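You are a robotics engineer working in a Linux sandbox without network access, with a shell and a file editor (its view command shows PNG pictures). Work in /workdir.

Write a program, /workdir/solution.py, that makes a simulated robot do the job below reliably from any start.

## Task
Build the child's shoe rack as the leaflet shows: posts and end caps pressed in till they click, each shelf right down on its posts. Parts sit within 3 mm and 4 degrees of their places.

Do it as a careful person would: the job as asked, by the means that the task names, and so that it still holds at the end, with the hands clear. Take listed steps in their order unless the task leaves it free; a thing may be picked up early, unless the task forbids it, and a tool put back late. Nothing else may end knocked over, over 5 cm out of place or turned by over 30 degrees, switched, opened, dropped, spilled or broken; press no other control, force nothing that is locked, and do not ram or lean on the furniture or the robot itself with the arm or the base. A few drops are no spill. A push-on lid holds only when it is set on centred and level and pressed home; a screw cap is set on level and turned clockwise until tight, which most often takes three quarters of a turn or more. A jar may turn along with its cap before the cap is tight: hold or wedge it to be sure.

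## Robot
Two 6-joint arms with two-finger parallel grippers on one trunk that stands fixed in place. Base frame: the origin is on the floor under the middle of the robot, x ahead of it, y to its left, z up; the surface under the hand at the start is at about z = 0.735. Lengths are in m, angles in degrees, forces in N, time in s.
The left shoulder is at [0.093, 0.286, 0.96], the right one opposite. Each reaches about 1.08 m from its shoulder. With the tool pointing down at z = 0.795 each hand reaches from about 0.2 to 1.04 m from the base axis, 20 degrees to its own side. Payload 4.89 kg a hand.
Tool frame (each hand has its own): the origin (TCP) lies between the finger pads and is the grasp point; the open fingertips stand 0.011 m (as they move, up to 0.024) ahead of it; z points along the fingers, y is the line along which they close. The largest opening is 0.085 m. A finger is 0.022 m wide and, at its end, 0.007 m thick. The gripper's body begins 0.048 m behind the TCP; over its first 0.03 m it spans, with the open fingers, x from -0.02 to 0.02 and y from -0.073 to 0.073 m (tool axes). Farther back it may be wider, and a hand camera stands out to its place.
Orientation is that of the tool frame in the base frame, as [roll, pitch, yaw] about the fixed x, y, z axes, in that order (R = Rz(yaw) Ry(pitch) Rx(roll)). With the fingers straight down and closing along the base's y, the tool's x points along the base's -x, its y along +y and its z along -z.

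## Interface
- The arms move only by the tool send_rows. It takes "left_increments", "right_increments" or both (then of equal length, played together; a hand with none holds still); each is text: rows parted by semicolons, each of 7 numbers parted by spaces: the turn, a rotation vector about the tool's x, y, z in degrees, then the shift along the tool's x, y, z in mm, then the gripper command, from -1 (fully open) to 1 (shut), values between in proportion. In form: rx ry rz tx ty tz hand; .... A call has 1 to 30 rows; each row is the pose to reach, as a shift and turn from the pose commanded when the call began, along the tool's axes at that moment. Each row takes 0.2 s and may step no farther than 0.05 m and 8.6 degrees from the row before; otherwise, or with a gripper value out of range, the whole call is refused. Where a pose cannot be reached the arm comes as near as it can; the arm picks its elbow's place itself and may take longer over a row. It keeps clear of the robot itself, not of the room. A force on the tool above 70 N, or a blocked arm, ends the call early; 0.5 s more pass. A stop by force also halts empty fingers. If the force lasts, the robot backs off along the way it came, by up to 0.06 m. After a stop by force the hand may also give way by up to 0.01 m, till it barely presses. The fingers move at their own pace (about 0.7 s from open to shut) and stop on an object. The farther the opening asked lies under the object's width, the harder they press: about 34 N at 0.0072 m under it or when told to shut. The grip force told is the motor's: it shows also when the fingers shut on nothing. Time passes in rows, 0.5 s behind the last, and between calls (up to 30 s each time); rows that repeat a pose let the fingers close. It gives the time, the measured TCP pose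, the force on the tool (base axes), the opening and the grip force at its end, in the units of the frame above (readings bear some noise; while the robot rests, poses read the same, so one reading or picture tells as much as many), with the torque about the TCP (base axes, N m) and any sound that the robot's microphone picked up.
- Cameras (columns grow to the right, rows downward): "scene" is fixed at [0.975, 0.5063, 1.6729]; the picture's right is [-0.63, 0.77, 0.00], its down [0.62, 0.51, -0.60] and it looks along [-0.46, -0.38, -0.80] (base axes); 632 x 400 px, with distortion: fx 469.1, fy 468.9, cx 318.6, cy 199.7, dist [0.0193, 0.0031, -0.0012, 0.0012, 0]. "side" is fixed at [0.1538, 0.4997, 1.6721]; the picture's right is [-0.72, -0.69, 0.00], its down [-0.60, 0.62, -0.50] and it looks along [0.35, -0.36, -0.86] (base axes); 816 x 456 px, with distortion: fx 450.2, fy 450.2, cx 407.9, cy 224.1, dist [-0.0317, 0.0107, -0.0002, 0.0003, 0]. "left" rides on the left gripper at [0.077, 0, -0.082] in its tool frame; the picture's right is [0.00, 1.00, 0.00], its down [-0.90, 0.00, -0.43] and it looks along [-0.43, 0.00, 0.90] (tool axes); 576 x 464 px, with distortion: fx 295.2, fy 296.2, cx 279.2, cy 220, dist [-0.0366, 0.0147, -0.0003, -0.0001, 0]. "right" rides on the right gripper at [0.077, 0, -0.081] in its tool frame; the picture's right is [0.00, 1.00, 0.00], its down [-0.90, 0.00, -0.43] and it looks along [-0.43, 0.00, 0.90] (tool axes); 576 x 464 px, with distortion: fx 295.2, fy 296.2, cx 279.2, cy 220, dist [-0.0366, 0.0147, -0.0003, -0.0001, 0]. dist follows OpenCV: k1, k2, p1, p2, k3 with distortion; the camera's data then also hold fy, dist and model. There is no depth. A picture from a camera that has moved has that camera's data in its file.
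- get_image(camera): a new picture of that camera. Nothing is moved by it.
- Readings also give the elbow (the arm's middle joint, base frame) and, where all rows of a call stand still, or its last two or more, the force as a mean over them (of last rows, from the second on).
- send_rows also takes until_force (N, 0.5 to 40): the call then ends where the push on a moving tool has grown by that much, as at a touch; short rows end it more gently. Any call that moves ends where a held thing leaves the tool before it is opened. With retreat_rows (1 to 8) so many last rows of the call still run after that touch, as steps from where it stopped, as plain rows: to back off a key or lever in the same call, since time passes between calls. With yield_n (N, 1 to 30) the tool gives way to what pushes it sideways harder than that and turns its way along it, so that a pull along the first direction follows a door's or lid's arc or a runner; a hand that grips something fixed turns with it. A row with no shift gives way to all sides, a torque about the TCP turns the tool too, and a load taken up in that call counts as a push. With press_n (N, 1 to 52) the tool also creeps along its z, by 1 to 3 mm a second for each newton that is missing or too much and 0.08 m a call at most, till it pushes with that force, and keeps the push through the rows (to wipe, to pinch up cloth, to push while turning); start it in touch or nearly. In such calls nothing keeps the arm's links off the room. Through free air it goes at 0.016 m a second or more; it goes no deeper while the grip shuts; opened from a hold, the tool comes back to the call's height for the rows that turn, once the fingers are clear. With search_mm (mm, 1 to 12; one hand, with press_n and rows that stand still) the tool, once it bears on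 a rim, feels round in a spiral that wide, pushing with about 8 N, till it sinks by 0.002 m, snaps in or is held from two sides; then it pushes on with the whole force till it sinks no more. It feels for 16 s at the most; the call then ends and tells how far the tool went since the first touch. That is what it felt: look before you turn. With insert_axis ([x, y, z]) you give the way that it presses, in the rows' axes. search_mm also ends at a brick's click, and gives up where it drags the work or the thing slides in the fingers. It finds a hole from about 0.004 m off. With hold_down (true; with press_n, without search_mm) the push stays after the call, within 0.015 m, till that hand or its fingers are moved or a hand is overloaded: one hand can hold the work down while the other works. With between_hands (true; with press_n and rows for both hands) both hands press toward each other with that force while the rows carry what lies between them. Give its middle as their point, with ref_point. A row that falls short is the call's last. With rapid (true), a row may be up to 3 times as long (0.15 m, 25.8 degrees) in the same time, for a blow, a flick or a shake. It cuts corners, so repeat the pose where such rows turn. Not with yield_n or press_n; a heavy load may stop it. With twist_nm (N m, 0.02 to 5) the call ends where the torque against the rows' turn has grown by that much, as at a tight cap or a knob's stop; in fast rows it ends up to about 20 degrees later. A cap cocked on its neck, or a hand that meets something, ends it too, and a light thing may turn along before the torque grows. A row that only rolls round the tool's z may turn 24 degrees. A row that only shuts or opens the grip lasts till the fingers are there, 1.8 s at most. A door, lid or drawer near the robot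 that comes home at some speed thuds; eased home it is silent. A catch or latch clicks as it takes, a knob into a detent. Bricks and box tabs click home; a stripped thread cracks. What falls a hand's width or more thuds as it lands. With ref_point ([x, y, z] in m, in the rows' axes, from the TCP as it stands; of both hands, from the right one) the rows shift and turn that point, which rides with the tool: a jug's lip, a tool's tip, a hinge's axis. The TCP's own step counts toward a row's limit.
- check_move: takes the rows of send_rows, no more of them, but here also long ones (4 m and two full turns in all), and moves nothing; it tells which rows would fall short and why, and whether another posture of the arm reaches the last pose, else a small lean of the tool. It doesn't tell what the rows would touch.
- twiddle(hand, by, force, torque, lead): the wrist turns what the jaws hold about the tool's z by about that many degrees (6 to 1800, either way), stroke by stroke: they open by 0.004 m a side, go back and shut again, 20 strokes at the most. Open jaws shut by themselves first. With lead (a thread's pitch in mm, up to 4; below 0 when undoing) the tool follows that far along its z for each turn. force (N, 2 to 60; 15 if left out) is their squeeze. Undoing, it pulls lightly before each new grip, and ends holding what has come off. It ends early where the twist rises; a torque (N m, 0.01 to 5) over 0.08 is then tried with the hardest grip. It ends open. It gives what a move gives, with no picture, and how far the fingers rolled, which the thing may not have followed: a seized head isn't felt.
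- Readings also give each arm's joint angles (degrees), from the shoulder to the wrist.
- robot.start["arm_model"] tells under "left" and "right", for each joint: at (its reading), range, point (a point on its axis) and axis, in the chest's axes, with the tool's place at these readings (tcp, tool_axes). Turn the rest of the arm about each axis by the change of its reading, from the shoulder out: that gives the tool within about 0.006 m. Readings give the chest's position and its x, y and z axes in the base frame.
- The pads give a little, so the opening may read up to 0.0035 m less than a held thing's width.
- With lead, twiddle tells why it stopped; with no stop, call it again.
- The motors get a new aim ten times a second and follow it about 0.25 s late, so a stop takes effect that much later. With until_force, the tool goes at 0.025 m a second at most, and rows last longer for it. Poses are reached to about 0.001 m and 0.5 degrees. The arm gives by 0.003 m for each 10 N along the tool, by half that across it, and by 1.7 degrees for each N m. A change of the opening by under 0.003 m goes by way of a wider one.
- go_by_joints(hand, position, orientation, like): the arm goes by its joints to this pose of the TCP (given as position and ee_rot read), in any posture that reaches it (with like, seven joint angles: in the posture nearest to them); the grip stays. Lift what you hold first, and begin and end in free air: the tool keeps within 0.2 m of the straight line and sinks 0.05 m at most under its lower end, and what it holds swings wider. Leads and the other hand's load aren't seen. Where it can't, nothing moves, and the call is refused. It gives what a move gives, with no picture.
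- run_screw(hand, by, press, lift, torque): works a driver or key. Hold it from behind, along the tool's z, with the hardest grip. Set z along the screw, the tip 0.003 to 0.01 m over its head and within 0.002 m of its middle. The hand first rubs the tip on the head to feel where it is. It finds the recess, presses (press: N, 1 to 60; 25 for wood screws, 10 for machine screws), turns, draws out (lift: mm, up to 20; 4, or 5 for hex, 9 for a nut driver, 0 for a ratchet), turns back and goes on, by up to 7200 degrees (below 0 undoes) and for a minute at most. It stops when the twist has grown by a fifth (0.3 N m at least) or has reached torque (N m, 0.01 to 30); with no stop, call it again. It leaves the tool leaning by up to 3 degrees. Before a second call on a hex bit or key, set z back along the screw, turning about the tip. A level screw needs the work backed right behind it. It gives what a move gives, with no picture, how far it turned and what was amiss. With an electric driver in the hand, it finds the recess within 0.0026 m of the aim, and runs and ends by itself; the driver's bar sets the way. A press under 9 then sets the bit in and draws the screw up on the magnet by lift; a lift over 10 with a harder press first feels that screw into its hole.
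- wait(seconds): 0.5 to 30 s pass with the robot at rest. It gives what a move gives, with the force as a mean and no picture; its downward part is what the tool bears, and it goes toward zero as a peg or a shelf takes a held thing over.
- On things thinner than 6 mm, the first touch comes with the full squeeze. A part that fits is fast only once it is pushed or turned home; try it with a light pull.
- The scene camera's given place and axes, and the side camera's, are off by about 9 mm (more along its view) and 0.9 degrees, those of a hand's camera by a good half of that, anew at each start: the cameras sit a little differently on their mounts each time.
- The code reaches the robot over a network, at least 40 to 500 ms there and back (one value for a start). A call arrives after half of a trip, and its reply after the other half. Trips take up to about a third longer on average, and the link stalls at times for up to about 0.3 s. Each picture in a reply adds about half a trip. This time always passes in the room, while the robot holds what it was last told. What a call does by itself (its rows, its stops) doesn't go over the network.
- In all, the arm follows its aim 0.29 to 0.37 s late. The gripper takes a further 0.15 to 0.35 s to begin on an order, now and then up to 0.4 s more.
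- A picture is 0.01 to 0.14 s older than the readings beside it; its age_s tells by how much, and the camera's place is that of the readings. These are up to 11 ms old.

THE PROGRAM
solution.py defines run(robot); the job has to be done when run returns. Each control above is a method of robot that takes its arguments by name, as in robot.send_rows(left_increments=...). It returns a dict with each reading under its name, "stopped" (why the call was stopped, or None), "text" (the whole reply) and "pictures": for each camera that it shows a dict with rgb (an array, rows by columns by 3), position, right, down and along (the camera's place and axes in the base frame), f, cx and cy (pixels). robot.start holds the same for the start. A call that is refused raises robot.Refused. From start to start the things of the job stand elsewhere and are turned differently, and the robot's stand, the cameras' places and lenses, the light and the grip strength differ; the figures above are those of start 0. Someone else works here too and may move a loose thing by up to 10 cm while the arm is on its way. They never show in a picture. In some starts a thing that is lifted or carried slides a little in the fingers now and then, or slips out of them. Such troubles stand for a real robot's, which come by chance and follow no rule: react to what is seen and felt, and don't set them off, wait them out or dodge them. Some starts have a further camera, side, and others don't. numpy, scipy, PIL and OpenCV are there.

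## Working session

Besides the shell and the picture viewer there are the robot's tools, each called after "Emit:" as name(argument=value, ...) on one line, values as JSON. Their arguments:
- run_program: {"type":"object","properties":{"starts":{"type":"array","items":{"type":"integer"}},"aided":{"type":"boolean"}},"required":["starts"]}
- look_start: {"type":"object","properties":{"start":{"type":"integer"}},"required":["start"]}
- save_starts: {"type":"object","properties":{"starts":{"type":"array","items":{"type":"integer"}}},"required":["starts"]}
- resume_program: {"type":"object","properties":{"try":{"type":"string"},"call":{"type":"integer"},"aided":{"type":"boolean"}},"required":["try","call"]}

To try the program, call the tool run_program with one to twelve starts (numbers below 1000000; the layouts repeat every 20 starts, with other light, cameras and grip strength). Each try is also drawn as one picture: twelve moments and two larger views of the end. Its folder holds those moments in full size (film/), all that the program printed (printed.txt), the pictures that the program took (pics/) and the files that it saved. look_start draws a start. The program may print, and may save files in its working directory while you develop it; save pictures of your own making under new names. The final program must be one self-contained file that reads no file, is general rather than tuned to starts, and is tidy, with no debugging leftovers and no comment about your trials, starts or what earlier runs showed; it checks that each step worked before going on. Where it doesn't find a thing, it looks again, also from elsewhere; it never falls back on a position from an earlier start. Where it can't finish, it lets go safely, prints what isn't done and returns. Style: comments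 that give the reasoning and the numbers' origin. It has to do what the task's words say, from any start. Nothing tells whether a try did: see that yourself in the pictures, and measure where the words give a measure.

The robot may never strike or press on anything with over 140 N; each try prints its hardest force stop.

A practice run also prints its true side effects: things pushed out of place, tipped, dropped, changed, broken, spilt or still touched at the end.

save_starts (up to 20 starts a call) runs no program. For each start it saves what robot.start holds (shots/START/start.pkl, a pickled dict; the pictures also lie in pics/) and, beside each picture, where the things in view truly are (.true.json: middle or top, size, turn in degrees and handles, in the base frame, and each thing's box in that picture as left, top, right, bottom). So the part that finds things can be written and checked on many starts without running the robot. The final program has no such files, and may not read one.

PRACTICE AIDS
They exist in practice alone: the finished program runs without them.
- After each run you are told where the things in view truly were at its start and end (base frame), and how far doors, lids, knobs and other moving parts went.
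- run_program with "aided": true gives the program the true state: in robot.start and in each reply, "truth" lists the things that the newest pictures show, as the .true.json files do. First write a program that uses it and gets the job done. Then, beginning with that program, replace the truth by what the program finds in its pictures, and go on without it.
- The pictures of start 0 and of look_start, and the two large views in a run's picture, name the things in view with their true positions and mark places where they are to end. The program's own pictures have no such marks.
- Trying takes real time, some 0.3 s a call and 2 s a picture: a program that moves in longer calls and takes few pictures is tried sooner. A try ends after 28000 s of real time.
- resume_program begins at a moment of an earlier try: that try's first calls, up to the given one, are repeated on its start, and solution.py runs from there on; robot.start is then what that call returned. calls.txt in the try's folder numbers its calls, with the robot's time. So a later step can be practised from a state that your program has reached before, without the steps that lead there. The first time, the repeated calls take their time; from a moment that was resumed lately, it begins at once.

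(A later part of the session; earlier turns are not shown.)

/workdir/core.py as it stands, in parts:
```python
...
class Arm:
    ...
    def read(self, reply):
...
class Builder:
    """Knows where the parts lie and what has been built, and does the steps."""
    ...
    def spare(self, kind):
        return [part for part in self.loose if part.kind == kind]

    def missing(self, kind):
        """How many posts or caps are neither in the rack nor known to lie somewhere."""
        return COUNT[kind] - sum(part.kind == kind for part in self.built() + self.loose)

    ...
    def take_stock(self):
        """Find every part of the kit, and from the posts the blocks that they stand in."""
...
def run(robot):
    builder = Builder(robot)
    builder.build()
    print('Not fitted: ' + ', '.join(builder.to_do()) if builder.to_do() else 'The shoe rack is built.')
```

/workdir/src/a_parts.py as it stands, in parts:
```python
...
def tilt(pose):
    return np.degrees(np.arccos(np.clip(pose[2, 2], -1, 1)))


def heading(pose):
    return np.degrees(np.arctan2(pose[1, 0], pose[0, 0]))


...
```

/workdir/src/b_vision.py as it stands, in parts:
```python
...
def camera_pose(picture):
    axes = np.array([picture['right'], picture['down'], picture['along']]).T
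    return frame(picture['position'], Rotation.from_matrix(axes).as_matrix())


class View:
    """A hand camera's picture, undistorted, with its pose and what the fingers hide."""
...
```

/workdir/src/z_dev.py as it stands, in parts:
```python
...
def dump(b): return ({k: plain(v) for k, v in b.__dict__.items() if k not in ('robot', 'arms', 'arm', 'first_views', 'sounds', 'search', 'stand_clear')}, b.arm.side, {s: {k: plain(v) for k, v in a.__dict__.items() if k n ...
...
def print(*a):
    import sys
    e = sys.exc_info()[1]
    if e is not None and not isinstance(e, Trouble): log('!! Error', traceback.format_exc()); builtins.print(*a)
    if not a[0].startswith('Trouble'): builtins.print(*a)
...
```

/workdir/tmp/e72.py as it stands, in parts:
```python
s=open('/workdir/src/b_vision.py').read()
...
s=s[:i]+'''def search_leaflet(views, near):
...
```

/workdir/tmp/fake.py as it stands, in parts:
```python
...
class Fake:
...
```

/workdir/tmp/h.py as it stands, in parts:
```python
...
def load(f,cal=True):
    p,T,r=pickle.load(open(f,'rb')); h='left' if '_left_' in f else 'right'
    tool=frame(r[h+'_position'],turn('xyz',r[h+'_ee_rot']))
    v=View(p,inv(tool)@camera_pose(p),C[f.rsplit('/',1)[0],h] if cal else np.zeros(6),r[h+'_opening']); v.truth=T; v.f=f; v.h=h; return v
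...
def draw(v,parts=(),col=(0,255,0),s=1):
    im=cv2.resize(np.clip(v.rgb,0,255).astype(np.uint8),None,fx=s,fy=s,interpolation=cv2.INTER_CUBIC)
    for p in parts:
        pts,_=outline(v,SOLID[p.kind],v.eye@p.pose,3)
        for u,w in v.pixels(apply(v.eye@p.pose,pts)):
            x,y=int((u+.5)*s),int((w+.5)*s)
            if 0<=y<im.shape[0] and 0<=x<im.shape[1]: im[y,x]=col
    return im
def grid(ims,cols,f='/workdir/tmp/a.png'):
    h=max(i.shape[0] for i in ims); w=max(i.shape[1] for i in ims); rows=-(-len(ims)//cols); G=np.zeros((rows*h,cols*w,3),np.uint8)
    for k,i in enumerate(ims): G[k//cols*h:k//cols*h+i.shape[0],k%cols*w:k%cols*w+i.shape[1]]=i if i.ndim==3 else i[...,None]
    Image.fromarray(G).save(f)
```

Emit:
run_program(starts=[200,201,202,203,204,205,206,207,208,209,210,211])

```text
start 200: the program ran to its end; ended at 563 s after 327 calls; force stops 0; side effects: none; picture: runs/045_start200/film.png
truly, at the start (base frame, m): blue rack shelf middle [0.602, 0.092, 0.761], turned -90.0 degrees; yellow rack shelf middle [0.497, 0.395, 0.761], turned -90.0 degrees; red rack shelf middle [0.497, -0.211, 0.761], turned -90.0 degrees; steel post middle [0.675, 0.455, 0.817], turned -90.0 degrees; steel post middle [0.675, 0.403, 0.817], turned -90.0 degrees; steel post middle [0.675, 0.351, 0.817], turned -90.0 degrees; steel post middle [0.675, 0.299, 0.817], turned -90.0 degrees; steel post middle [0.675, -0.115, 0.817], turned -90.0 degrees; steel post middle [0.675, -0.167, 0.817], turned -90.0 degrees; steel post middle [0.675, -0.219, 0.817], turned -90.0 degrees; steel post middle [0.675, -0.271, 0.817], turned -90.0 degrees; end cap middle [0.447, 0.216, 0.758], turned -47.0 degrees; end cap middle [0.427, 0.122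, 0.758], turned -90.0 degrees; end cap middle [0.427, 0.062, 0.758], turned -90.0 degrees; end cap middle [0.427, 0.002, 0.758], turned -90.0 degrees; post block middle [0.675, 0.377, 0.754], turned -90.0 degrees
truly, at the end (base frame, m): blue rack shelf middle [0.601, 0.091, 0.761], turned -90.0 degrees; yellow rack shelf middle [0.601, 0.092, 0.905], turned -90.0 degrees; red rack shelf middle [0.602, 0.092, 1.049], turned -90.0 degrees; steel post middle [0.505, 0.213, 0.977], turned -90.0 degrees; steel post middle [0.697, 0.213, 0.977], turned -90.0 degrees; steel post middle [0.505, 0.213, 0.833], turned -90.0 degrees; steel post middle [0.697, 0.212, 0.833], turned -90.0 degrees; steel post middle [0.697, -0.03, 0.833], turned -90.0 degrees; steel post middle [0.505, -0.029, 0.833], turned -90.0 degrees; steel post middle [0.697, -0.029, 0.977], turned -90.0 degrees; steel post middle [0.505, -0.029, 0.977], turned -90.0 degrees; end cap middle [0.698, 0.213, 1.067], turned -52.0 degrees; end cap middle [0.506, 0.213, 1.067], turned -88.0 degrees; end cap middle [0.506, -0.029, 1.067], turned -87.0 degrees; end cap middle [0.698, -0.029, 1.067], turned -90.0 degrees
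Trouble: the cap is not where it was.
The shoe rack is built.

start 201: the program ran to its end; ended at 500 s after 321 calls; force stops 0; side effects: none; picture: runs/045_start201/film.png
truly, at the start (base frame, m): blue rack shelf middle [0.502, 0.042, 0.761], turned -90.0 degrees; yellow rack shelf middle [0.397, 0.345, 0.761], turned -90.0 degrees; red rack shelf middle [0.397, -0.261, 0.761], turned -90.0 degrees; steel post middle [0.575, 0.405, 0.817], turned -90.0 degrees; steel post middle [0.575, 0.353, 0.817], turned -90.0 degrees; steel post middle [0.575, 0.301, 0.817], turned -90.0 degrees; steel post middle [0.575, 0.249, 0.817], turned -90.0 degrees; steel post middle [0.575, -0.165, 0.817], turned -90.0 degrees; steel post middle [0.575, -0.217, 0.817], turned -90.0 degrees; steel post middle [0.575, -0.269, 0.817], turned -90.0 degrees; steel post middle [0.575, -0.321, 0.817], turned -90.0 degrees; end cap middle [0.327, 0.132, 0.758], turned -90.0 degrees; end cap middle [0.327, 0.072, 0.758], turned -90.0 degrees; end cap middle [0.337, 0.017, 0.758], turned -108.0 degrees; end cap middle [0.311, -0.089, 0.758], turned 42.0 degrees; post block middle [0.575, 0.327, 0.754], turned -90.0 degrees
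truly, at the end (base frame, m): blue rack shelf middle [0.502, 0.043, 0.761], turned -90.0 degrees; yellow rack shelf middle [0.502, 0.043, 0.905], turned -90.0 degrees; red rack shelf middle [0.503, 0.043, 1.049], turned -90.0 degrees; steel post middle [0.406, 0.164, 0.977], turned -90.0 degrees; steel post middle [0.598, 0.164, 0.977], turned -90.0 degrees; steel post middle [0.406, 0.163, 0.833], turned -90.0 degrees; steel post middle [0.598, 0.164, 0.833], turned -90.0 degrees; steel post middle [0.599, -0.078, 0.833], turned -90.0 degrees; steel post middle [0.406, -0.079, 0.833], turned -90.0 degrees; steel post middle [0.599, -0.078, 0.977], turned -90.0 degrees; steel post middle [0.407, -0.078, 0.977], turned -90.0 degrees; end cap middle [0.599, 0.164, 1.067], turned -92.0 degrees; end cap middle [0.407, 0.164, 1.067], turned -88.0 degrees; end cap middle [0.407, -0.078, 1.067], turned -108.0 degrees; end cap middle [0.599, -0.078, 1.067], turned 44.0 degrees
The shoe rack is built.

start 202: the program ran to its end; ended at 596 s after 346 calls; force stops 0; side effects: none; picture: runs/045_start202/film.png
truly, at the start (base frame, m): blue rack shelf middle [0.602, -0.008, 0.761], turned -90.0 degrees; yellow rack shelf middle [0.497, 0.295, 0.761], turned -90.0 degrees; red rack shelf middle [0.504, -0.345, 0.761], turned 93.0 degrees; steel post middle [0.675, 0.355, 0.817], turned -90.0 degrees; steel post middle [0.675, 0.303, 0.817], turned -90.0 degrees; steel post middle [0.675, 0.251, 0.817], turned -90.0 degrees; steel post middle [0.675, 0.199, 0.817], turned -90.0 degrees; steel post middle [0.675, -0.215, 0.817], turned -90.0 degrees; steel post middle [0.675, -0.267, 0.817], turned -90.0 degrees; steel post middle [0.675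, -0.319, 0.817], turned -90.0 degrees; steel post middle [0.675, -0.371, 0.817], turned -90.0 degrees; end cap middle [0.405, 0.126, 0.758], turned -62.0 degrees; end cap middle [0.427, 0.022, 0.758], turned -90.0 degrees; end cap middle [0.408, -0.029, 0.758], turned -45.0 degrees; end cap middle [0.399, -0.132, 0.758], turned 82.0 degrees; post block middle [0.675, 0.277, 0.754], turned -90.0 degrees
truly, at the end (base frame, m): blue rack shelf middle [0.601, -0.008, 0.761], turned -89.0 degrees; yellow rack shelf middle [0.601, -0.008, 0.905], turned -89.0 degrees; red rack shelf middle [0.601, -0.009, 1.049], turned 91.0 degrees; steel post middle [0.504, 0.112, 0.977], turned -90.0 degrees; steel post middle [0.696, 0.114, 0.977], turned -90.0 degrees; steel post middle [0.504, 0.112, 0.833], turned -90.0 degrees; steel post middle [0.696, 0.114, 0.833], turned -90.0 degrees; steel post middle [0.698, -0.128, 0.833], turned -90.0 degrees; steel post middle [0.506, -0.13, 0.833], turned -89.0 degrees; steel post middle [0.698, -0.128, 0.977], turned -90.0 degrees; steel post middle [0.506, -0.13, 0.977], turned -90.0 degrees; end cap middle [0.696, 0.113, 1.067], turned -67.0 degrees; end cap middle [0.504, 0.111, 1.067], turned -89.0 degrees; end cap middle [0.507, -0.131, 1.067], turned -45.0 degrees; end cap middle [0.699, -0.129, 1.067], turned 83.0 degrees
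The shoe rack is built.

start 203: the program ran to its end; ended at 3038 s after 1337 calls; force stops 0; side effects: none; picture: runs/045_start203/film.png
truly, at the start (base frame, m): blue rack shelf middle [0.603, 0.048, 0.761], turned -89.0 degrees; yellow rack shelf middle [0.493, 0.349, 0.761], turned -89.0 degrees; red rack shelf middle [0.504, -0.257, 0.761], turned -89.0 degrees; steel post middle [0.67, 0.412, 0.817], turned -89.0 degrees; steel post middle [0.671, 0.36, 0.817], turned -89.0 degrees; steel post middle [0.672, 0.308, 0.817], turned -89.0 degrees; steel post middle [0.673, 0.256, 0.817], turned -89.0 degrees; steel post middle [0.68, -0.158, 0.817], turned -89.0 degrees; steel post middle [0.681, -0.21, 0.817], turned -89.0 degrees; steel post middle [0.682, -0.262, 0.817], turned -89.0 degrees; steel post middle [0.683, -0.314, 0.817], turned -89.0 degrees; end cap middle [0.408, 0.165, 0.758], turned -53.0 degrees; end cap middle [0.435, 0.063, 0.758], turned 95.0 degrees; end cap middle [0.429, 0.015, 0.758], turned -89.0 degrees; end cap middle [0.406, -0.072, 0.758], turned -34.0 degrees; post block middle [0.671, 0.334, 0.754], turned -89.0 degrees
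truly, at the end (base frame, m): blue rack shelf middle [0.607, 0.051, 0.761], turned -91.0 degrees; yellow rack shelf middle [0.606, 0.051, 0.905], turned -91.0 degrees; red rack shelf middle [0.504, -0.257, 0.761], turned -89.0 degrees; steel post middle [0.513, 0.173, 0.977], turned -87.0 degrees; steel post middle [0.705, 0.17, 0.977], turned -86.0 degrees; steel post middle [0.513, 0.173, 0.833], turned -95.0 degrees; steel post middle [0.705, 0.17, 0.833], turned -91.0 degrees; steel post middle [0.679, -0.157, 0.817], turned -90.0 degrees; steel post middle [0.7, -0.072, 0.833], turned -91.0 degrees; steel post middle [0.508, -0.068, 0.833], turned -91.0 degrees; steel post middle [0.7, -0.072, 0.977], turned -91.0 degrees; end cap middle [0.407, 0.165, 0.758], turned -53.0 degrees; end cap middle [0.434, 0.063, 0.758], turned 95.0 degrees; end cap middle [0.428, 0.015, 0.758], turned -89.0 degrees; end cap middle [0.405, -0.072, 0.758], turned -34.0 degrees
Trouble: the post is not where it was.
Trouble: the post is not where it was.
Trouble: the post is not where it was.
Trouble: the fingers closed to 0.000 on the post.
Trouble: the fingers closed to 0.000 on the post.
Trouble: the fingers closed to 0.000 on the post.
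Trouble: there are not two places to look from.
Trouble: the fingers closed to 0.000 on the post.
Trouble: the fingers closed to 0.000 on the post.
Trouble: the fingers closed to 0.000 on the post.
Trouble: the fingers closed to 0.000 on the post.
Trouble: the fingers closed to 0.000 on the post.
Trouble: the fingers closed to 0.006 on the post.
Trouble: there are not two places to look from.
Trouble: the fingers closed to 0.000 on the post.
Trouble: there is no room to get at the post.
Trouble: no post lies where one seemed to.
Trouble: the fingers closed to 0.000 on the post.
Trouble: the fingers closed to 0.000 on the post.
Trouble: there is no room to get at the post.
Trouble: the fingers closed to 0.000 on the post.
Trouble: there is no room to get at the post.
Trouble: there are not two places to look from.
Trouble: the fingers closed to 0.000 on the post.
Trouble: the fingers closed to 0.000 on the post.
Not fitted: red shelf, post, cap, cap, cap, cap

start 204: the program ran to its end; ended at 485 s after 322 calls; force stops 0; side effects: none; picture: runs/045_start204/film.png
truly, at the start (base frame, m): blue rack shelf middle [0.594, 0.053, 0.761], turned 87.0 degrees; yellow rack shelf middle [0.497, 0.345, 0.761], turned -90.0 degrees; red rack shelf middle [0.497, -0.261, 0.761], turned -90.0 degrees; steel post middle [0.675, 0.405, 0.817], turned -90.0 degrees; steel post middle [0.675, 0.353, 0.817], turned -90.0 degrees; steel post middle [0.675, 0.301, 0.817], turned -90.0 degrees; steel post middle [0.675, 0.249, 0.817], turned -90.0 degrees; steel post middle [0.675, -0.165, 0.817], turned -90.0 degrees; steel post middle [0.675, -0.217, 0.817], turned -90.0 degrees; steel post middle [0.675, -0.269, 0.817], turned -90.0 degrees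; steel post middle [0.675, -0.321, 0.817], turned -90.0 degrees; end cap middle [0.416, 0.164, 0.758], turned 168.0 degrees; end cap middle [0.427, 0.072, 0.758], turned -90.0 degrees; end cap middle [0.427, 0.012, 0.758], turned -90.0 degrees; end cap middle [0.427, -0.048, 0.758], turned -90.0 degrees; post block middle [0.675, 0.327, 0.754], turned -90.0 degrees
truly, at the end (base frame, m): blue rack shelf middle [0.593, 0.051, 0.761], turned 87.0 degrees; yellow rack shelf middle [0.594, 0.051, 0.905], turned -93.0 degrees; red rack shelf middle [0.594, 0.051, 1.049], turned -93.0 degrees; steel post middle [0.504, 0.177, 0.977], turned -90.0 degrees; steel post middle [0.696, 0.168, 0.977], turned -90.0 degrees; steel post middle [0.503, 0.177, 0.833], turned -90.0 degrees; steel post middle [0.695, 0.168, 0.833], turned -90.0 degrees; steel post middle [0.684, -0.074, 0.833], turned -90.0 degrees; steel post middle [0.492, -0.065, 0.833], turned -90.0 degrees; steel post middle [0.684, -0.074, 0.977], turned -90.0 degrees; steel post middle [0.492, -0.065, 0.977], turned -90.0 degrees; end cap middle [0.696, 0.167, 1.067], turned 169.0 degrees; end cap middle [0.504, 0.177, 1.067], turned -90.0 degrees; end cap middle [0.493, -0.065, 1.067], turned -90.0 degrees; end cap middle [0.685, -0.074, 1.067], turned -90.0 degrees
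The shoe rack is built.

start 205: the program ran to its end; ended at 525 s after 301 calls; force stops 0; side effects: none; picture: runs/045_start205/film.png
truly, at the start (base frame, m): blue rack shelf middle [0.652, -0.008, 0.761], turned -90.0 degrees; yellow rack shelf middle [0.547, 0.295, 0.761], turned -90.0 degrees; red rack shelf middle [0.547, -0.311, 0.761], turned -90.0 degrees; steel post middle [0.725, 0.355, 0.817], turned -90.0 degrees; steel post middle [0.725, 0.303, 0.817], turned -90.0 degrees; steel post middle [0.725, 0.251, 0.817], turned -90.0 degrees; steel post middle [0.725, 0.199, 0.817], turned -90.0 degrees; steel post middle [0.725, -0.215, 0.817], turned -90.0 degrees; steel post middle [0.725, -0.267, 0.817], turned -90.0 degrees; steel post middle [0.725, -0.319, 0.817], turned -90.0 degrees; steel post middle [0.725, -0.371, 0.817], turned -90.0 degrees; end cap middle [0.477, 0.082, 0.758], turned -90.0 degrees; end cap middle [0.477, 0.022, 0.758], turned -90.0 degrees; end cap middle [0.485, -0.03, 0.758], turned 151.0 degrees; end cap middle [0.477, -0.098, 0.758], turned -90.0 degrees; post block middle [0.725, 0.277, 0.754], turned -90.0 degrees
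truly, at the end (base frame, m): blue rack shelf middle [0.653, -0.008, 0.761], turned -90.0 degrees; yellow rack shelf middle [0.653, -0.008, 0.905], turned -90.0 degrees; red rack shelf middle [0.654, -0.008, 1.049], turned -90.0 degrees; steel post middle [0.557, 0.113, 0.977], turned -90.0 degrees; steel post middle [0.749, 0.113, 0.977], turned -90.0 degrees; steel post middle [0.557, 0.113, 0.833], turned -90.0 degrees; steel post middle [0.749, 0.113, 0.833], turned -90.0 degrees; steel post middle [0.749, -0.129, 0.833], turned -90.0 degrees; steel post middle [0.557, -0.129, 0.833], turned -90.0 degrees; steel post middle [0.749, -0.129, 0.977], turned -90.0 degrees; steel post middle [0.557, -0.129, 0.977], turned -90.0 degrees; end cap middle [0.75, 0.113, 1.067], turned -92.0 degrees; end cap middle [0.558, 0.113, 1.067], turned -88.0 degrees; end cap middle [0.558, -0.129, 1.067], turned 152.0 degrees; end cap middle [0.75, -0.129, 1.067], turned -92.0 degrees
The shoe rack is built.

start 206: the program ran to its end; ended at 514 s after 313 calls; force stops 0; side effects: none; picture: runs/045_start206/film.png
truly, at the start (base frame, m): blue rack shelf middle [0.552, 0.087, 0.761], turned -91.0 degrees; yellow rack shelf middle [0.453, 0.392, 0.761], turned -91.0 degrees; red rack shelf middle [0.441, -0.213, 0.761], turned -91.0 degrees; steel post middle [0.632, 0.449, 0.817], turned -91.0 degrees; steel post middle [0.631, 0.397, 0.817], turned -91.0 degrees; steel post middle [0.63, 0.345, 0.817], turned -91.0 degrees; steel post middle [0.629, 0.293, 0.817], turned -91.0 degrees; steel post middle [0.621, -0.121, 0.817], turned -91.0 degrees; steel post middle [0.62, -0.173, 0.817], turned -91.0 degrees; steel post middle [0.619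, -0.225, 0.817], turned -91.0 degrees; steel post middle [0.618, -0.277, 0.817], turned -91.0 degrees; end cap middle [0.383, 0.227, 0.758], turned -24.0 degrees; end cap middle [0.378, 0.121, 0.758], turned -91.0 degrees; end cap middle [0.376, 0.061, 0.758], turned -91.0 degrees; end cap middle [0.375, 0.001, 0.758], turned -91.0 degrees; post block middle [0.619, -0.199, 0.754], turned -91.0 degrees
truly, at the end (base frame, m): blue rack shelf middle [0.551, 0.088, 0.761], turned -91.0 degrees; yellow rack shelf middle [0.551, 0.088, 0.905], turned -92.0 degrees; red rack shelf middle [0.551, 0.089, 1.049], turned -92.0 degrees; steel post middle [0.458, 0.212, 0.977], turned -91.0 degrees; steel post middle [0.65, 0.207, 0.977], turned -91.0 degrees; steel post middle [0.458, 0.211, 0.833], turned -91.0 degrees; steel post middle [0.65, 0.206, 0.833], turned -91.0 degrees; steel post middle [0.644, -0.036, 0.833], turned -91.0 degrees; steel post middle [0.452, -0.031, 0.833], turned -91.0 degrees; steel post middle [0.644, -0.035, 0.977], turned -91.0 degrees; steel post middle [0.452, -0.03, 0.977], turned -91.0 degrees; end cap middle [0.651, 0.207, 1.067], turned -26.0 degrees; end cap middle [0.459, 0.212, 1.067], turned -87.0 degrees; end cap middle [0.452, -0.03, 1.067], turned -88.0 degrees; end cap middle [0.644, -0.035, 1.067], turned -100.0 degrees
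The shoe rack is built.

start 207: the program ran to its end; ended at 569 s after 359 calls; force stops 0; side effects: none; picture: runs/045_start207/film.png
truly, at the start (base frame, m): blue rack shelf middle [0.602, 0.042, 0.761], turned -90.0 degrees; yellow rack shelf middle [0.497, 0.345, 0.761], turned -90.0 degrees; red rack shelf middle [0.497, -0.261, 0.761], turned -90.0 degrees; steel post middle [0.675, 0.405, 0.817], turned -90.0 degrees; steel post middle [0.675, 0.353, 0.817], turned -90.0 degrees; steel post middle [0.675, 0.301, 0.817], turned -90.0 degrees; steel post middle [0.675, 0.249, 0.817], turned -90.0 degrees; steel post middle [0.675, -0.165, 0.817], turned -90.0 degrees; steel post middle [0.675, -0.217, 0.817], turned -90.0 degrees; steel post middle [0.675, -0.269, 0.817], turned -90.0 degrees; steel post middle [0.675, -0.321, 0.817], turned -90.0 degrees; end cap middle [0.411, 0.147, 0.758], turned 6.0 degrees; end cap middle [0.427, 0.072, 0.758], turned -90.0 degrees; end cap middle [0.427, 0.012, 0.758], turned -90.0 degrees; end cap middle [0.416, -0.085, 0.758], turned 81.0 degrees; post block middle [0.675, 0.327, 0.754], turned -90.0 degrees
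truly, at the end (base frame, m): blue rack shelf middle [0.599, 0.042, 0.761], turned -90.0 degrees; yellow rack shelf middle [0.599, 0.042, 0.905], turned -90.0 degrees; red rack shelf middle [0.599, 0.042, 1.049], turned -90.0 degrees; steel post middle [0.503, 0.163, 0.977], turned -90.0 degrees; steel post middle [0.695, 0.163, 0.977], turned -90.0 degrees; steel post middle [0.503, 0.163, 0.833], turned -90.0 degrees; steel post middle [0.695, 0.163, 0.833], turned -90.0 degrees; steel post middle [0.696, -0.079, 0.833], turned -90.0 degrees; steel post middle [0.504, -0.079, 0.833], turned -90.0 degrees; steel post middle [0.695, -0.079, 0.977], turned -90.0 degrees; steel post middle [0.503, -0.079, 0.977], turned -90.0 degrees; end cap middle [0.695, 0.163, 1.067], turned 9.0 degrees; end cap middle [0.503, 0.163, 1.067], turned -91.0 degrees; end cap middle [0.503, -0.079, 1.067], turned -89.0 degrees; end cap middle [0.695, -0.079, 1.067], turned 83.0 degrees
Trouble: the fingers met something on their way to the post.
The shoe rack is built.

start 208: the program ran to its end; ended at 559 s after 339 calls; force stops 0; side effects: none; picture: runs/045_start208/film.png
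truly, at the start (base frame, m): blue rack shelf middle [0.501, 0.036, 0.761], turned -90.0 degrees; yellow rack shelf middle [0.396, 0.339, 0.761], turned -90.0 degrees; red rack shelf middle [0.396, -0.267, 0.761], turned -90.0 degrees; steel post middle [0.573, 0.399, 0.817], turned -90.0 degrees; steel post middle [0.574, 0.347, 0.817], turned -90.0 degrees; steel post middle [0.574, 0.295, 0.817], turned -90.0 degrees; steel post middle [0.574, 0.243, 0.817], turned -90.0 degrees; steel post middle [0.574, -0.171, 0.817], turned -90.0 degrees; steel post middle [0.574, -0.223, 0.817], turned -90.0 degrees; steel post middle [0.574, -0.275, 0.817], turned -90.0 degrees; steel post middle [0.574, -0.327, 0.817], turned -90.0 degrees; end cap middle [0.326, 0.126, 0.758], turned -90.0 degrees; end cap middle [0.326, 0.066, 0.758], turned -90.0 degrees; end cap middle [0.326, 0.006, 0.758], turned -90.0 degrees; end cap middle [0.302, -0.078, 0.758], turned 73.0 degrees; post block middle [0.574, -0.249, 0.754], turned -90.0 degrees
truly, at the end (base frame, m): blue rack shelf middle [0.501, 0.035, 0.761], turned -90.0 degrees; yellow rack shelf middle [0.501, 0.035, 0.905], turned -90.0 degrees; red rack shelf middle [0.502, 0.035, 1.049], turned -90.0 degrees; steel post middle [0.405, 0.156, 0.977], turned -90.0 degrees; steel post middle [0.597, 0.156, 0.977], turned -90.0 degrees; steel post middle [0.404, 0.156, 0.833], turned -90.0 degrees; steel post middle [0.596, 0.156, 0.833], turned -90.0 degrees; steel post middle [0.597, -0.086, 0.833], turned -90.0 degrees; steel post middle [0.405, -0.086, 0.833], turned -90.0 degrees; steel post middle [0.597, -0.086, 0.977], turned -92.0 degrees; steel post middle [0.405, -0.086, 0.977], turned -90.0 degrees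; end cap middle [0.597, 0.156, 1.067], turned -90.0 degrees; end cap middle [0.405, 0.156, 1.067], turned -88.0 degrees; end cap middle [0.406, -0.086, 1.067], turned -86.0 degrees; end cap middle [0.598, -0.086, 1.067], turned 73.0 degrees
The shoe rack is built.

start 209: the program ran to its end; ended at 572 s after 317 calls; force stops 0; side effects: none; picture: runs/045_start209/film.png
truly, at the start (base frame, m): blue rack shelf middle [0.502, -0.008, 0.761], turned -90.0 degrees; yellow rack shelf middle [0.397, 0.295, 0.761], turned -90.0 degrees; red rack shelf middle [0.397, -0.311, 0.761], turned -90.0 degrees; steel post middle [0.575, 0.355, 0.817], turned -90.0 degrees; steel post middle [0.575, 0.303, 0.817], turned -90.0 degrees; steel post middle [0.575, 0.251, 0.817], turned -90.0 degrees; steel post middle [0.575, 0.199, 0.817], turned -90.0 degrees; steel post middle [0.575, -0.215, 0.817], turned -90.0 degrees; steel post middle [0.575, -0.267, 0.817], turned -90.0 degrees; steel post middle [0.575, -0.319, 0.817], turned -90.0 degrees; steel post middle [0.575, -0.371, 0.817], turned -90.0 degrees; end cap middle [0.338, 0.125, 0.758], turned 11.0 degrees; end cap middle [0.338, 0.012, 0.758], turned 64.0 degrees; end cap middle [0.327, -0.038, 0.758], turned -90.0 degrees; end cap middle [0.359, -0.14, 0.758], turned 178.0 degrees; post block middle [0.575, -0.293, 0.754], turned -90.0 degrees
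truly, at the end (base frame, m): blue rack shelf middle [0.501, -0.007, 0.761], turned -90.0 degrees; yellow rack shelf middle [0.501, -0.007, 0.905], turned -90.0 degrees; red rack shelf middle [0.501, -0.008, 1.049], turned -90.0 degrees; steel post middle [0.405, 0.113, 0.977], turned -90.0 degrees; steel post middle [0.597, 0.114, 0.977], turned -90.0 degrees; steel post middle [0.404, 0.114, 0.833], turned -90.0 degrees; steel post middle [0.596, 0.114, 0.833], turned -90.0 degrees; steel post middle [0.597, -0.128, 0.833], turned -90.0 degrees; steel post middle [0.405, -0.128, 0.833], turned -90.0 degrees; steel post middle [0.597, -0.128, 0.977], turned -90.0 degrees; steel post middle [0.405, -0.129, 0.977], turned -90.0 degrees; end cap middle [0.597, 0.114, 1.067], turned 10.0 degrees; end cap middle [0.405, 0.113, 1.067], turned 64.0 degrees; end cap middle [0.406, -0.129, 1.067], turned -89.0 degrees; end cap middle [0.598, -0.128, 1.067], turned 176.0 degrees
The shoe rack is built.

start 210: the program ran to its end; ended at 534 s after 332 calls; force stops 0; side effects: none; picture: runs/045_start210/film.png
truly, at the start (base frame, m): blue rack shelf middle [0.452, -0.004, 0.761], turned -90.0 degrees; yellow rack shelf middle [0.346, 0.299, 0.761], turned -90.0 degrees; red rack shelf middle [0.347, -0.307, 0.761], turned -90.0 degrees; steel post middle [0.524, 0.36, 0.817], turned -90.0 degrees; steel post middle [0.524, 0.308, 0.817], turned -90.0 degrees; steel post middle [0.524, 0.256, 0.817], turned -90.0 degrees; steel post middle [0.524, 0.204, 0.817], turned -90.0 degrees; steel post middle [0.525, -0.21, 0.817], turned -90.0 degrees; steel post middle [0.525, -0.262, 0.817], turned -90.0 degrees; steel post middle [0.525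, -0.314, 0.817], turned -90.0 degrees; steel post middle [0.525, -0.366, 0.817], turned -90.0 degrees; end cap middle [0.253, 0.116, 0.758], turned -169.0 degrees; end cap middle [0.255, 0.032, 0.758], turned 33.0 degrees; end cap middle [0.277, -0.034, 0.758], turned -90.0 degrees; end cap middle [0.253, -0.13, 0.758], turned -77.0 degrees; post block middle [0.524, 0.282, 0.754], turned -90.0 degrees
truly, at the end (base frame, m): blue rack shelf middle [0.45, -0.004, 0.761], turned -90.0 degrees; yellow rack shelf middle [0.45, -0.004, 0.905], turned -90.0 degrees; red rack shelf middle [0.451, -0.004, 1.049], turned -90.0 degrees; steel post middle [0.354, 0.117, 0.977], turned -90.0 degrees; steel post middle [0.546, 0.117, 0.977], turned -90.0 degrees; steel post middle [0.354, 0.117, 0.833], turned -90.0 degrees; steel post middle [0.546, 0.117, 0.833], turned -90.0 degrees; steel post middle [0.545, -0.125, 0.833], turned -90.0 degrees; steel post middle [0.353, -0.125, 0.833], turned -90.0 degrees; steel post middle [0.546, -0.125, 0.977], turned -90.0 degrees; steel post middle [0.354, -0.125, 0.977], turned -90.0 degrees; end cap middle [0.547, 0.117, 1.067], turned -176.0 degrees; end cap middle [0.355, 0.117, 1.067], turned 30.0 degrees; end cap middle [0.354, -0.125, 1.067], turned -87.0 degrees; end cap middle [0.546, -0.125, 1.067], turned -79.0 degrees
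The shoe rack is built.

start 211: the program ran to its end; ended at 515 s after 326 calls; force stops 0; side effects: none; picture: runs/045_start211/film.png
truly, at the start (base frame, m): blue rack shelf middle [0.452, 0.042, 0.761], turned -90.0 degrees; yellow rack shelf middle [0.341, 0.389, 0.761], turned 101.0 degrees; red rack shelf middle [0.347, -0.261, 0.761], turned -90.0 degrees; steel post middle [0.525, 0.405, 0.817], turned -90.0 degrees; steel post middle [0.525, 0.353, 0.817], turned -90.0 degrees; steel post middle [0.525, 0.301, 0.817], turned -90.0 degrees; steel post middle [0.525, 0.249, 0.817], turned -90.0 degrees; steel post middle [0.525, -0.165, 0.817], turned -90.0 degrees; steel post middle [0.525, -0.217, 0.817], turned -90.0 degrees; steel post middle [0.525, -0.269, 0.817], turned -90.0 degrees; steel post middle [0.525, -0.321, 0.817], turned -90.0 degrees; end cap middle [0.309, 0.173, 0.758], turned -22.0 degrees; end cap middle [0.277, 0.072, 0.758], turned -90.0 degrees; end cap middle [0.277, 0.012, 0.758], turned -90.0 degrees; end cap middle [0.297, -0.082, 0.758], turned -78.0 degrees; post block middle [0.525, 0.327, 0.754], turned -90.0 degrees
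truly, at the end (base frame, m): blue rack shelf middle [0.452, 0.042, 0.761], turned -89.0 degrees; yellow rack shelf middle [0.452, 0.042, 0.905], turned 91.0 degrees; red rack shelf middle [0.452, 0.042, 1.049], turned -89.0 degrees; steel post middle [0.355, 0.162, 0.977], turned -90.0 degrees; steel post middle [0.547, 0.164, 0.977], turned -90.0 degrees; steel post middle [0.354, 0.161, 0.833], turned -90.0 degrees; steel post middle [0.546, 0.164, 0.833], turned -90.0 degrees; steel post middle [0.549, -0.078, 0.833], turned -89.0 degrees; steel post middle [0.357, -0.081, 0.833], turned -90.0 degrees; steel post middle [0.549, -0.078, 0.977], turned -90.0 degrees; steel post middle [0.357, -0.08, 0.977], turned -90.0 degrees; end cap middle [0.547, 0.164, 1.067], turned -22.0 degrees; end cap middle [0.355, 0.162, 1.067], turned -88.0 degrees; end cap middle [0.357, -0.08, 1.067], turned -86.0 degrees; end cap middle [0.549, -0.078, 1.067], turned -83.0 degrees
The shoe rack is built.
```

```bash
cd /workdir; ls runs/045_start203 | head; ls runs/045_start203/pics | wc -l; ls runs/045_start203/pics | head -70 | tr '\n' ' '; echo; head -5 runs/045_start203/calls.txt | cut -c1-300; cat runs/045_start203/pics/$(ls runs/045_start203/pics | grep json | sed -n 8p) | head -c 900
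```

```text
calls.txt
film
film.png
pics
printed.txt
solution.py
1060
000_left.json 000_left.png 000_right.json 000_right.png 000_scene.json 000_scene.png 000_side.json 000_side.png 006_left.json 006_left.png 008_left.json 008_left.png 011_left.json 011_left.png 013_left.json 013_left.png 016_left.json 016_left.png 018_left.json 018_left.png 021_left.json 021_left.png 023_left.json 023_left.png 026_left.json 026_left.png 028_left.json 028_left.png 032_right.json 032_right.png 035_right.json 035_right.png 037_right.json 037_right.png 040_right.json 040_right.png 042_right.json 042_right.png 045_right.json 045_right.png 047_right.json 047_right.png 050_right.json 050_right.png 052_right.json 052_right.png 055_right.json 055_right.png 057_right.json 057_right.png 061_right.json 061_right.png 063_right.json 063_right.png 066_right.json 066_right.png 068_right.json 068_right.png 072_left.json 072_left.png 075_left.json 075_left.png 077_left.json 077_left.png 079_left.json 079_left.png 083_left.json 083_left.png 085_left.json 085_left.png 
1 1.4 s send_rows
2 2.7 s send_rows
3 4.5 s send_rows
4 7.1 s send_rows
5 7.4 s get_image
{"position": [0.4047, 0.0417, 1.0729], "right": [0.0018, 1.0, 0.0005], "down": [0.8309, -0.0017, 0.5565], "along": [0.5565, -0.0006, -0.8309], "f": 295.2, "cx": 279.2, "cy": 220.0, "fy": 296.2, "dist": [-0.0366, 0.0147, -0.0003, -0.0001, 0], "model": "radial", "age_s": 0.019}
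```

View /workdir/runs/045_start203/film.png

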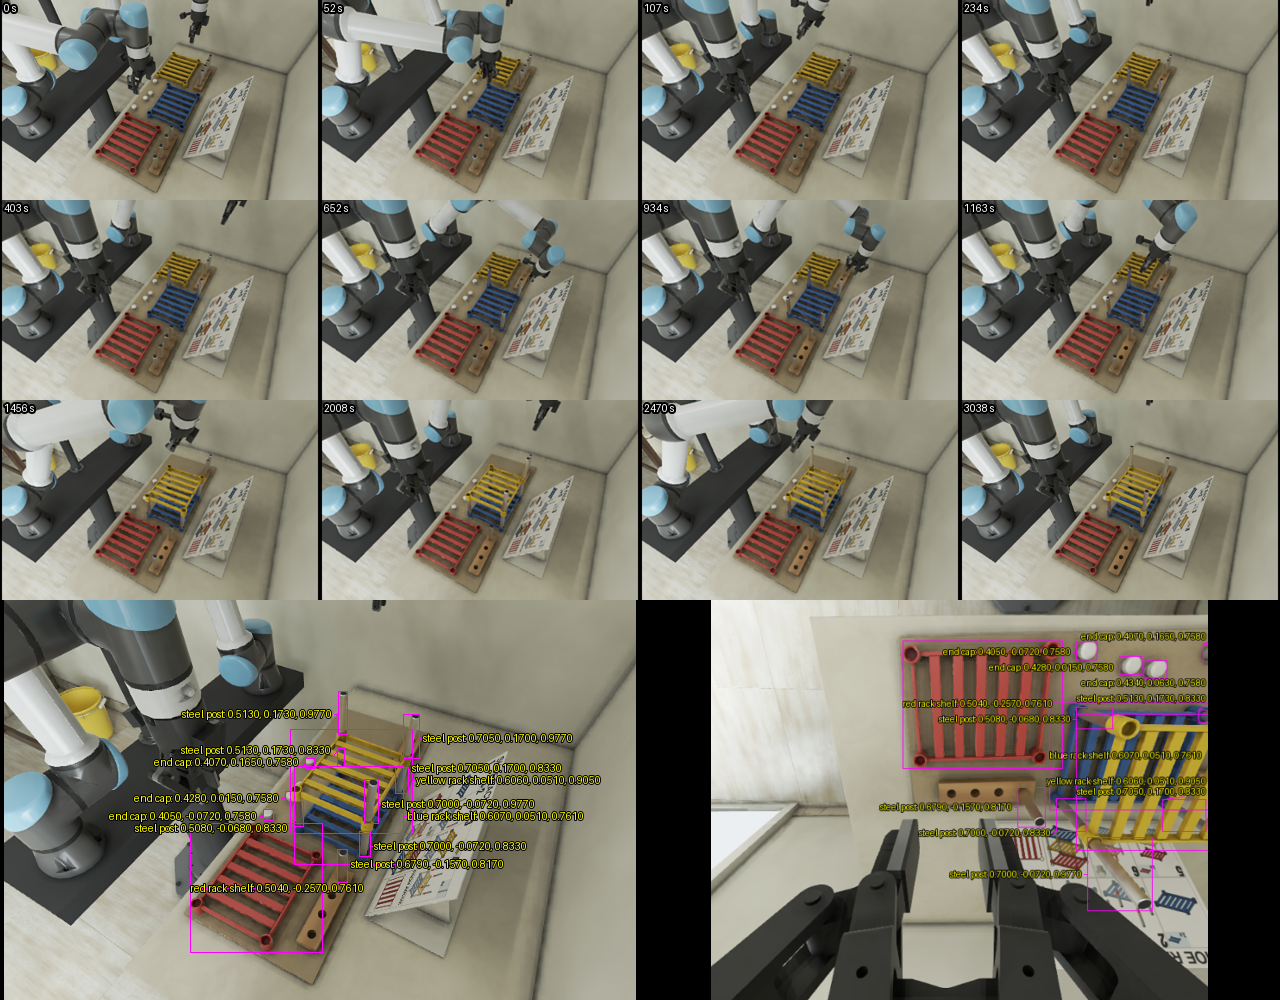

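```bash
cd /workdir && cat > tmp/replay.py <<'E'
# replays the pictures of a try of the clean build
from fake import *
class Replay(Fake):
    def __init__(s,run):
        s.dir='/workdir/runs/%s/pics/'%run; k=int(run.split('start')[1])%20; Fake.__init__(s,k)
        s.start=dict(s.start); s.start['pictures']={h:s.pic('000_'+h) for h in('left','right')}
        s.names=sorted([f[:-4] for f in os.listdir(s.dir) if f.endswith('png') and not f.startswith('000')],key=lambda f:int(f.split('_')[0])); s.k=0
        for h in('left','right'):
            T=camera_pose(s.start['pictures'][h])@inv(s.A[h].mount); s.A[h].true0=T
    def pic(s,n):
        p=json.load(open(s.dir+n+'.json')); p['rgb']=np.array(Image.open(s.dir+n+'.png').convert('RGB')); return p
    def get_image(s,camera):
        n=s.names[s.k]; s.k+=1; assert camera in n,(camera,n); s.last=n; return dict(pictures={camera:s.pic(n)})
    def view(s,b,n,opening=.03):
        n=[m for m in s.names if int(m.split('_')[0])==n][0]; a=b.arms[1 if 'left' in n else -1]; v=View(s.pic(n),a.mount,a.camera_error,opening); v.f=n; return v
    def after(s,b,n,count): return [s.view(b,int(m.split('_')[0])) for m in s.names if int(m.split('_')[0])>=n][:count] if 0 else [s.view(b,k) for k in [int(m.split('_')[0]) for m in s.names if int(m.split('_')[0])>=n][:count]]
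def show(b):
    for p in b.loose: print('   ',p.name,(p.middle*1e3).round(1),'tilt',round(tilt(p.pose)))
E
ls shots | tr '\n' ' '; cat > tmp/t80.py <<'E'
from replay import *
R=Replay('045_start203'); print(R.start['left_position'],R.start['pictures']['left']['position'],pickle.load(open('shots/3/start.pkl','rb'))['pictures']['left']['position'])
print(' '.join(n.replace('_left','l').replace('_right','r') for n in R.names[:130]))
E
tmp/r tmp/t80.py
```

```text
0 1 10 11 12 13 14 15 16 17 18 19 2 3 4 5 6 7 8 9 [0.5532, 0.277, 1.0352] [0.5027, 0.3254, 1.1188] [0.48 0.28 1.12]
006l 008l 011l 013l 016l 018l 021l 023l 026l 028l 032r 035r 037r 040r 042r 045r 047r 050r 052r 055r 057r 061r 063r 066r 068r 072l 075l 077l 079l 083l 085l 091l 097l 103l 106l 113l 115l 122r 124r 128r 130r 132r 135r 138l 141l 143l 145l 148l 150l 152l 154l 158r 160r 162r 164r 167r 169r 173r 175r 178r 180r 183l 185l 188l 190l 192l 195l 197l 199l 202r 204r 207r 209r 213l 215l 217l 219l 230l 232l 235l 237l 240r 242r 244r 247r 249r 251r 253r 256r 259l 261l 263l 265l 269r 273r 278r 280r 287l 289l 291l 293l 303l 305l 307l 309l 313r 315r 317r 319r 321r 323r 325r 327r 331l 333l 335l 337l 340l 342l 344l 346l 357l 359l 361l 363l 366r 368r 370r 372r 375r
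```

Emit:
save_starts(starts=[200,203,207])

```text
shots/200: start.pkl, pics/000_scene.true.json, pics/000_right.true.json, pics/000_left.true.json, pics/000_side.true.json
shots/203: start.pkl, pics/000_scene.true.json, pics/000_right.true.json, pics/000_left.true.json, pics/000_side.true.json
shots/207: start.pkl, pics/000_scene.true.json, pics/000_right.true.json, pics/000_left.true.json, pics/000_side.true.json
```

```bash
cd /workdir && python3 - <<'E'
s=open('tmp/replay.py').read()
a=s.index("        s.dir='/workdir"); b=s.index("    def pic(")
s=s[:a]+"""        s.dir='/workdir/runs/%s/pics/'%run; Fake.__init__(s,int(run.split('start')[1]))
        s.names=sorted([f[:-4] for f in os.listdir(s.dir) if f.endswith('png') and not f.startswith('000')],key=lambda f:int(f.split('_')[0])); s.k=0
"""+s[b:]
open('tmp/replay.py','w').write(s)
E
cat > tmp/t80.py <<'E'
from replay import *
R=Replay('045_start203'); b=Builder(R)
fp=Builder.find_pegs
def f(s,*a): fp(s,*a); print(R.last,'missing',s.missing('post'),s.missing('cap')); show(s)
Builder.find_pegs=f
b.take_stock(); Builder.find_pegs=fp
print(R.last,b.layout[:3,3],heading(b.layout),b.rack[:3,3],heading(b.rack),(inv(b.layout)@b.leaflet)[:2,3],heading(b.leaflet)); print([a.camera_error*1e3 for a in b.arms.values()])
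b.robot=None
for a in b.arms.values(): a.robot=None
pickle.dump(b,open('tmp/b203.pkl','wb'))
ims=[]
for n in (83,85,91,97,103,106,113,115,122,124,128,130):
    v=R.view(b,n); im=draw(v,b.spare('post'),(255,0,0)); cv2.putText(im,v.f,(10,30),0,1,(255,0,0),2); ims.append(cv2.resize(im,None,fx=.7,fy=.7,interpolation=cv2.INTER_AREA))
grid(ims,4)
E
tmp/r tmp/t80.py
```

```text
052_right missing 0 0
    yellow [493.5 349.  762.3] tilt 0
    red [ 504.2 -256.8  762.6] tilt 0
    post [670.8 412.4 817.4] tilt 0
    post [671.5 360.  818.1] tilt 0
    post [673.4 256.2 817.8] tilt 0
    post [672.6 308.2 817.6] tilt 0
    post [ 682.3 -261.   816.8] tilt 0
    post [ 680.3 -157.3  818. ] tilt 0
    post [ 684.1 -313.   817. ] tilt 0
    post [ 680.9 -208.8  818.5] tilt 0
    cap [435.8  62.8 758.4] tilt 0
    cap [408.5 165.5 758.4] tilt 0
    cap [429.6  14.8 758.4] tilt 0
    cap [406.  -72.1 758.4] tilt 0
052_right [0.6  0.05 0.74] 1.0480330110881317 [0.6  0.05 0.76] 0.9789474419897746 [ 0.17 -0.05] -1.4519669889118683
[array([ 7.29, -2.65,  0.14,  2.73, -0.7 ,  7.33]), array([ 2.25,  2.47,  0.28, -0.81,  1.4 ,  4.99])]
```

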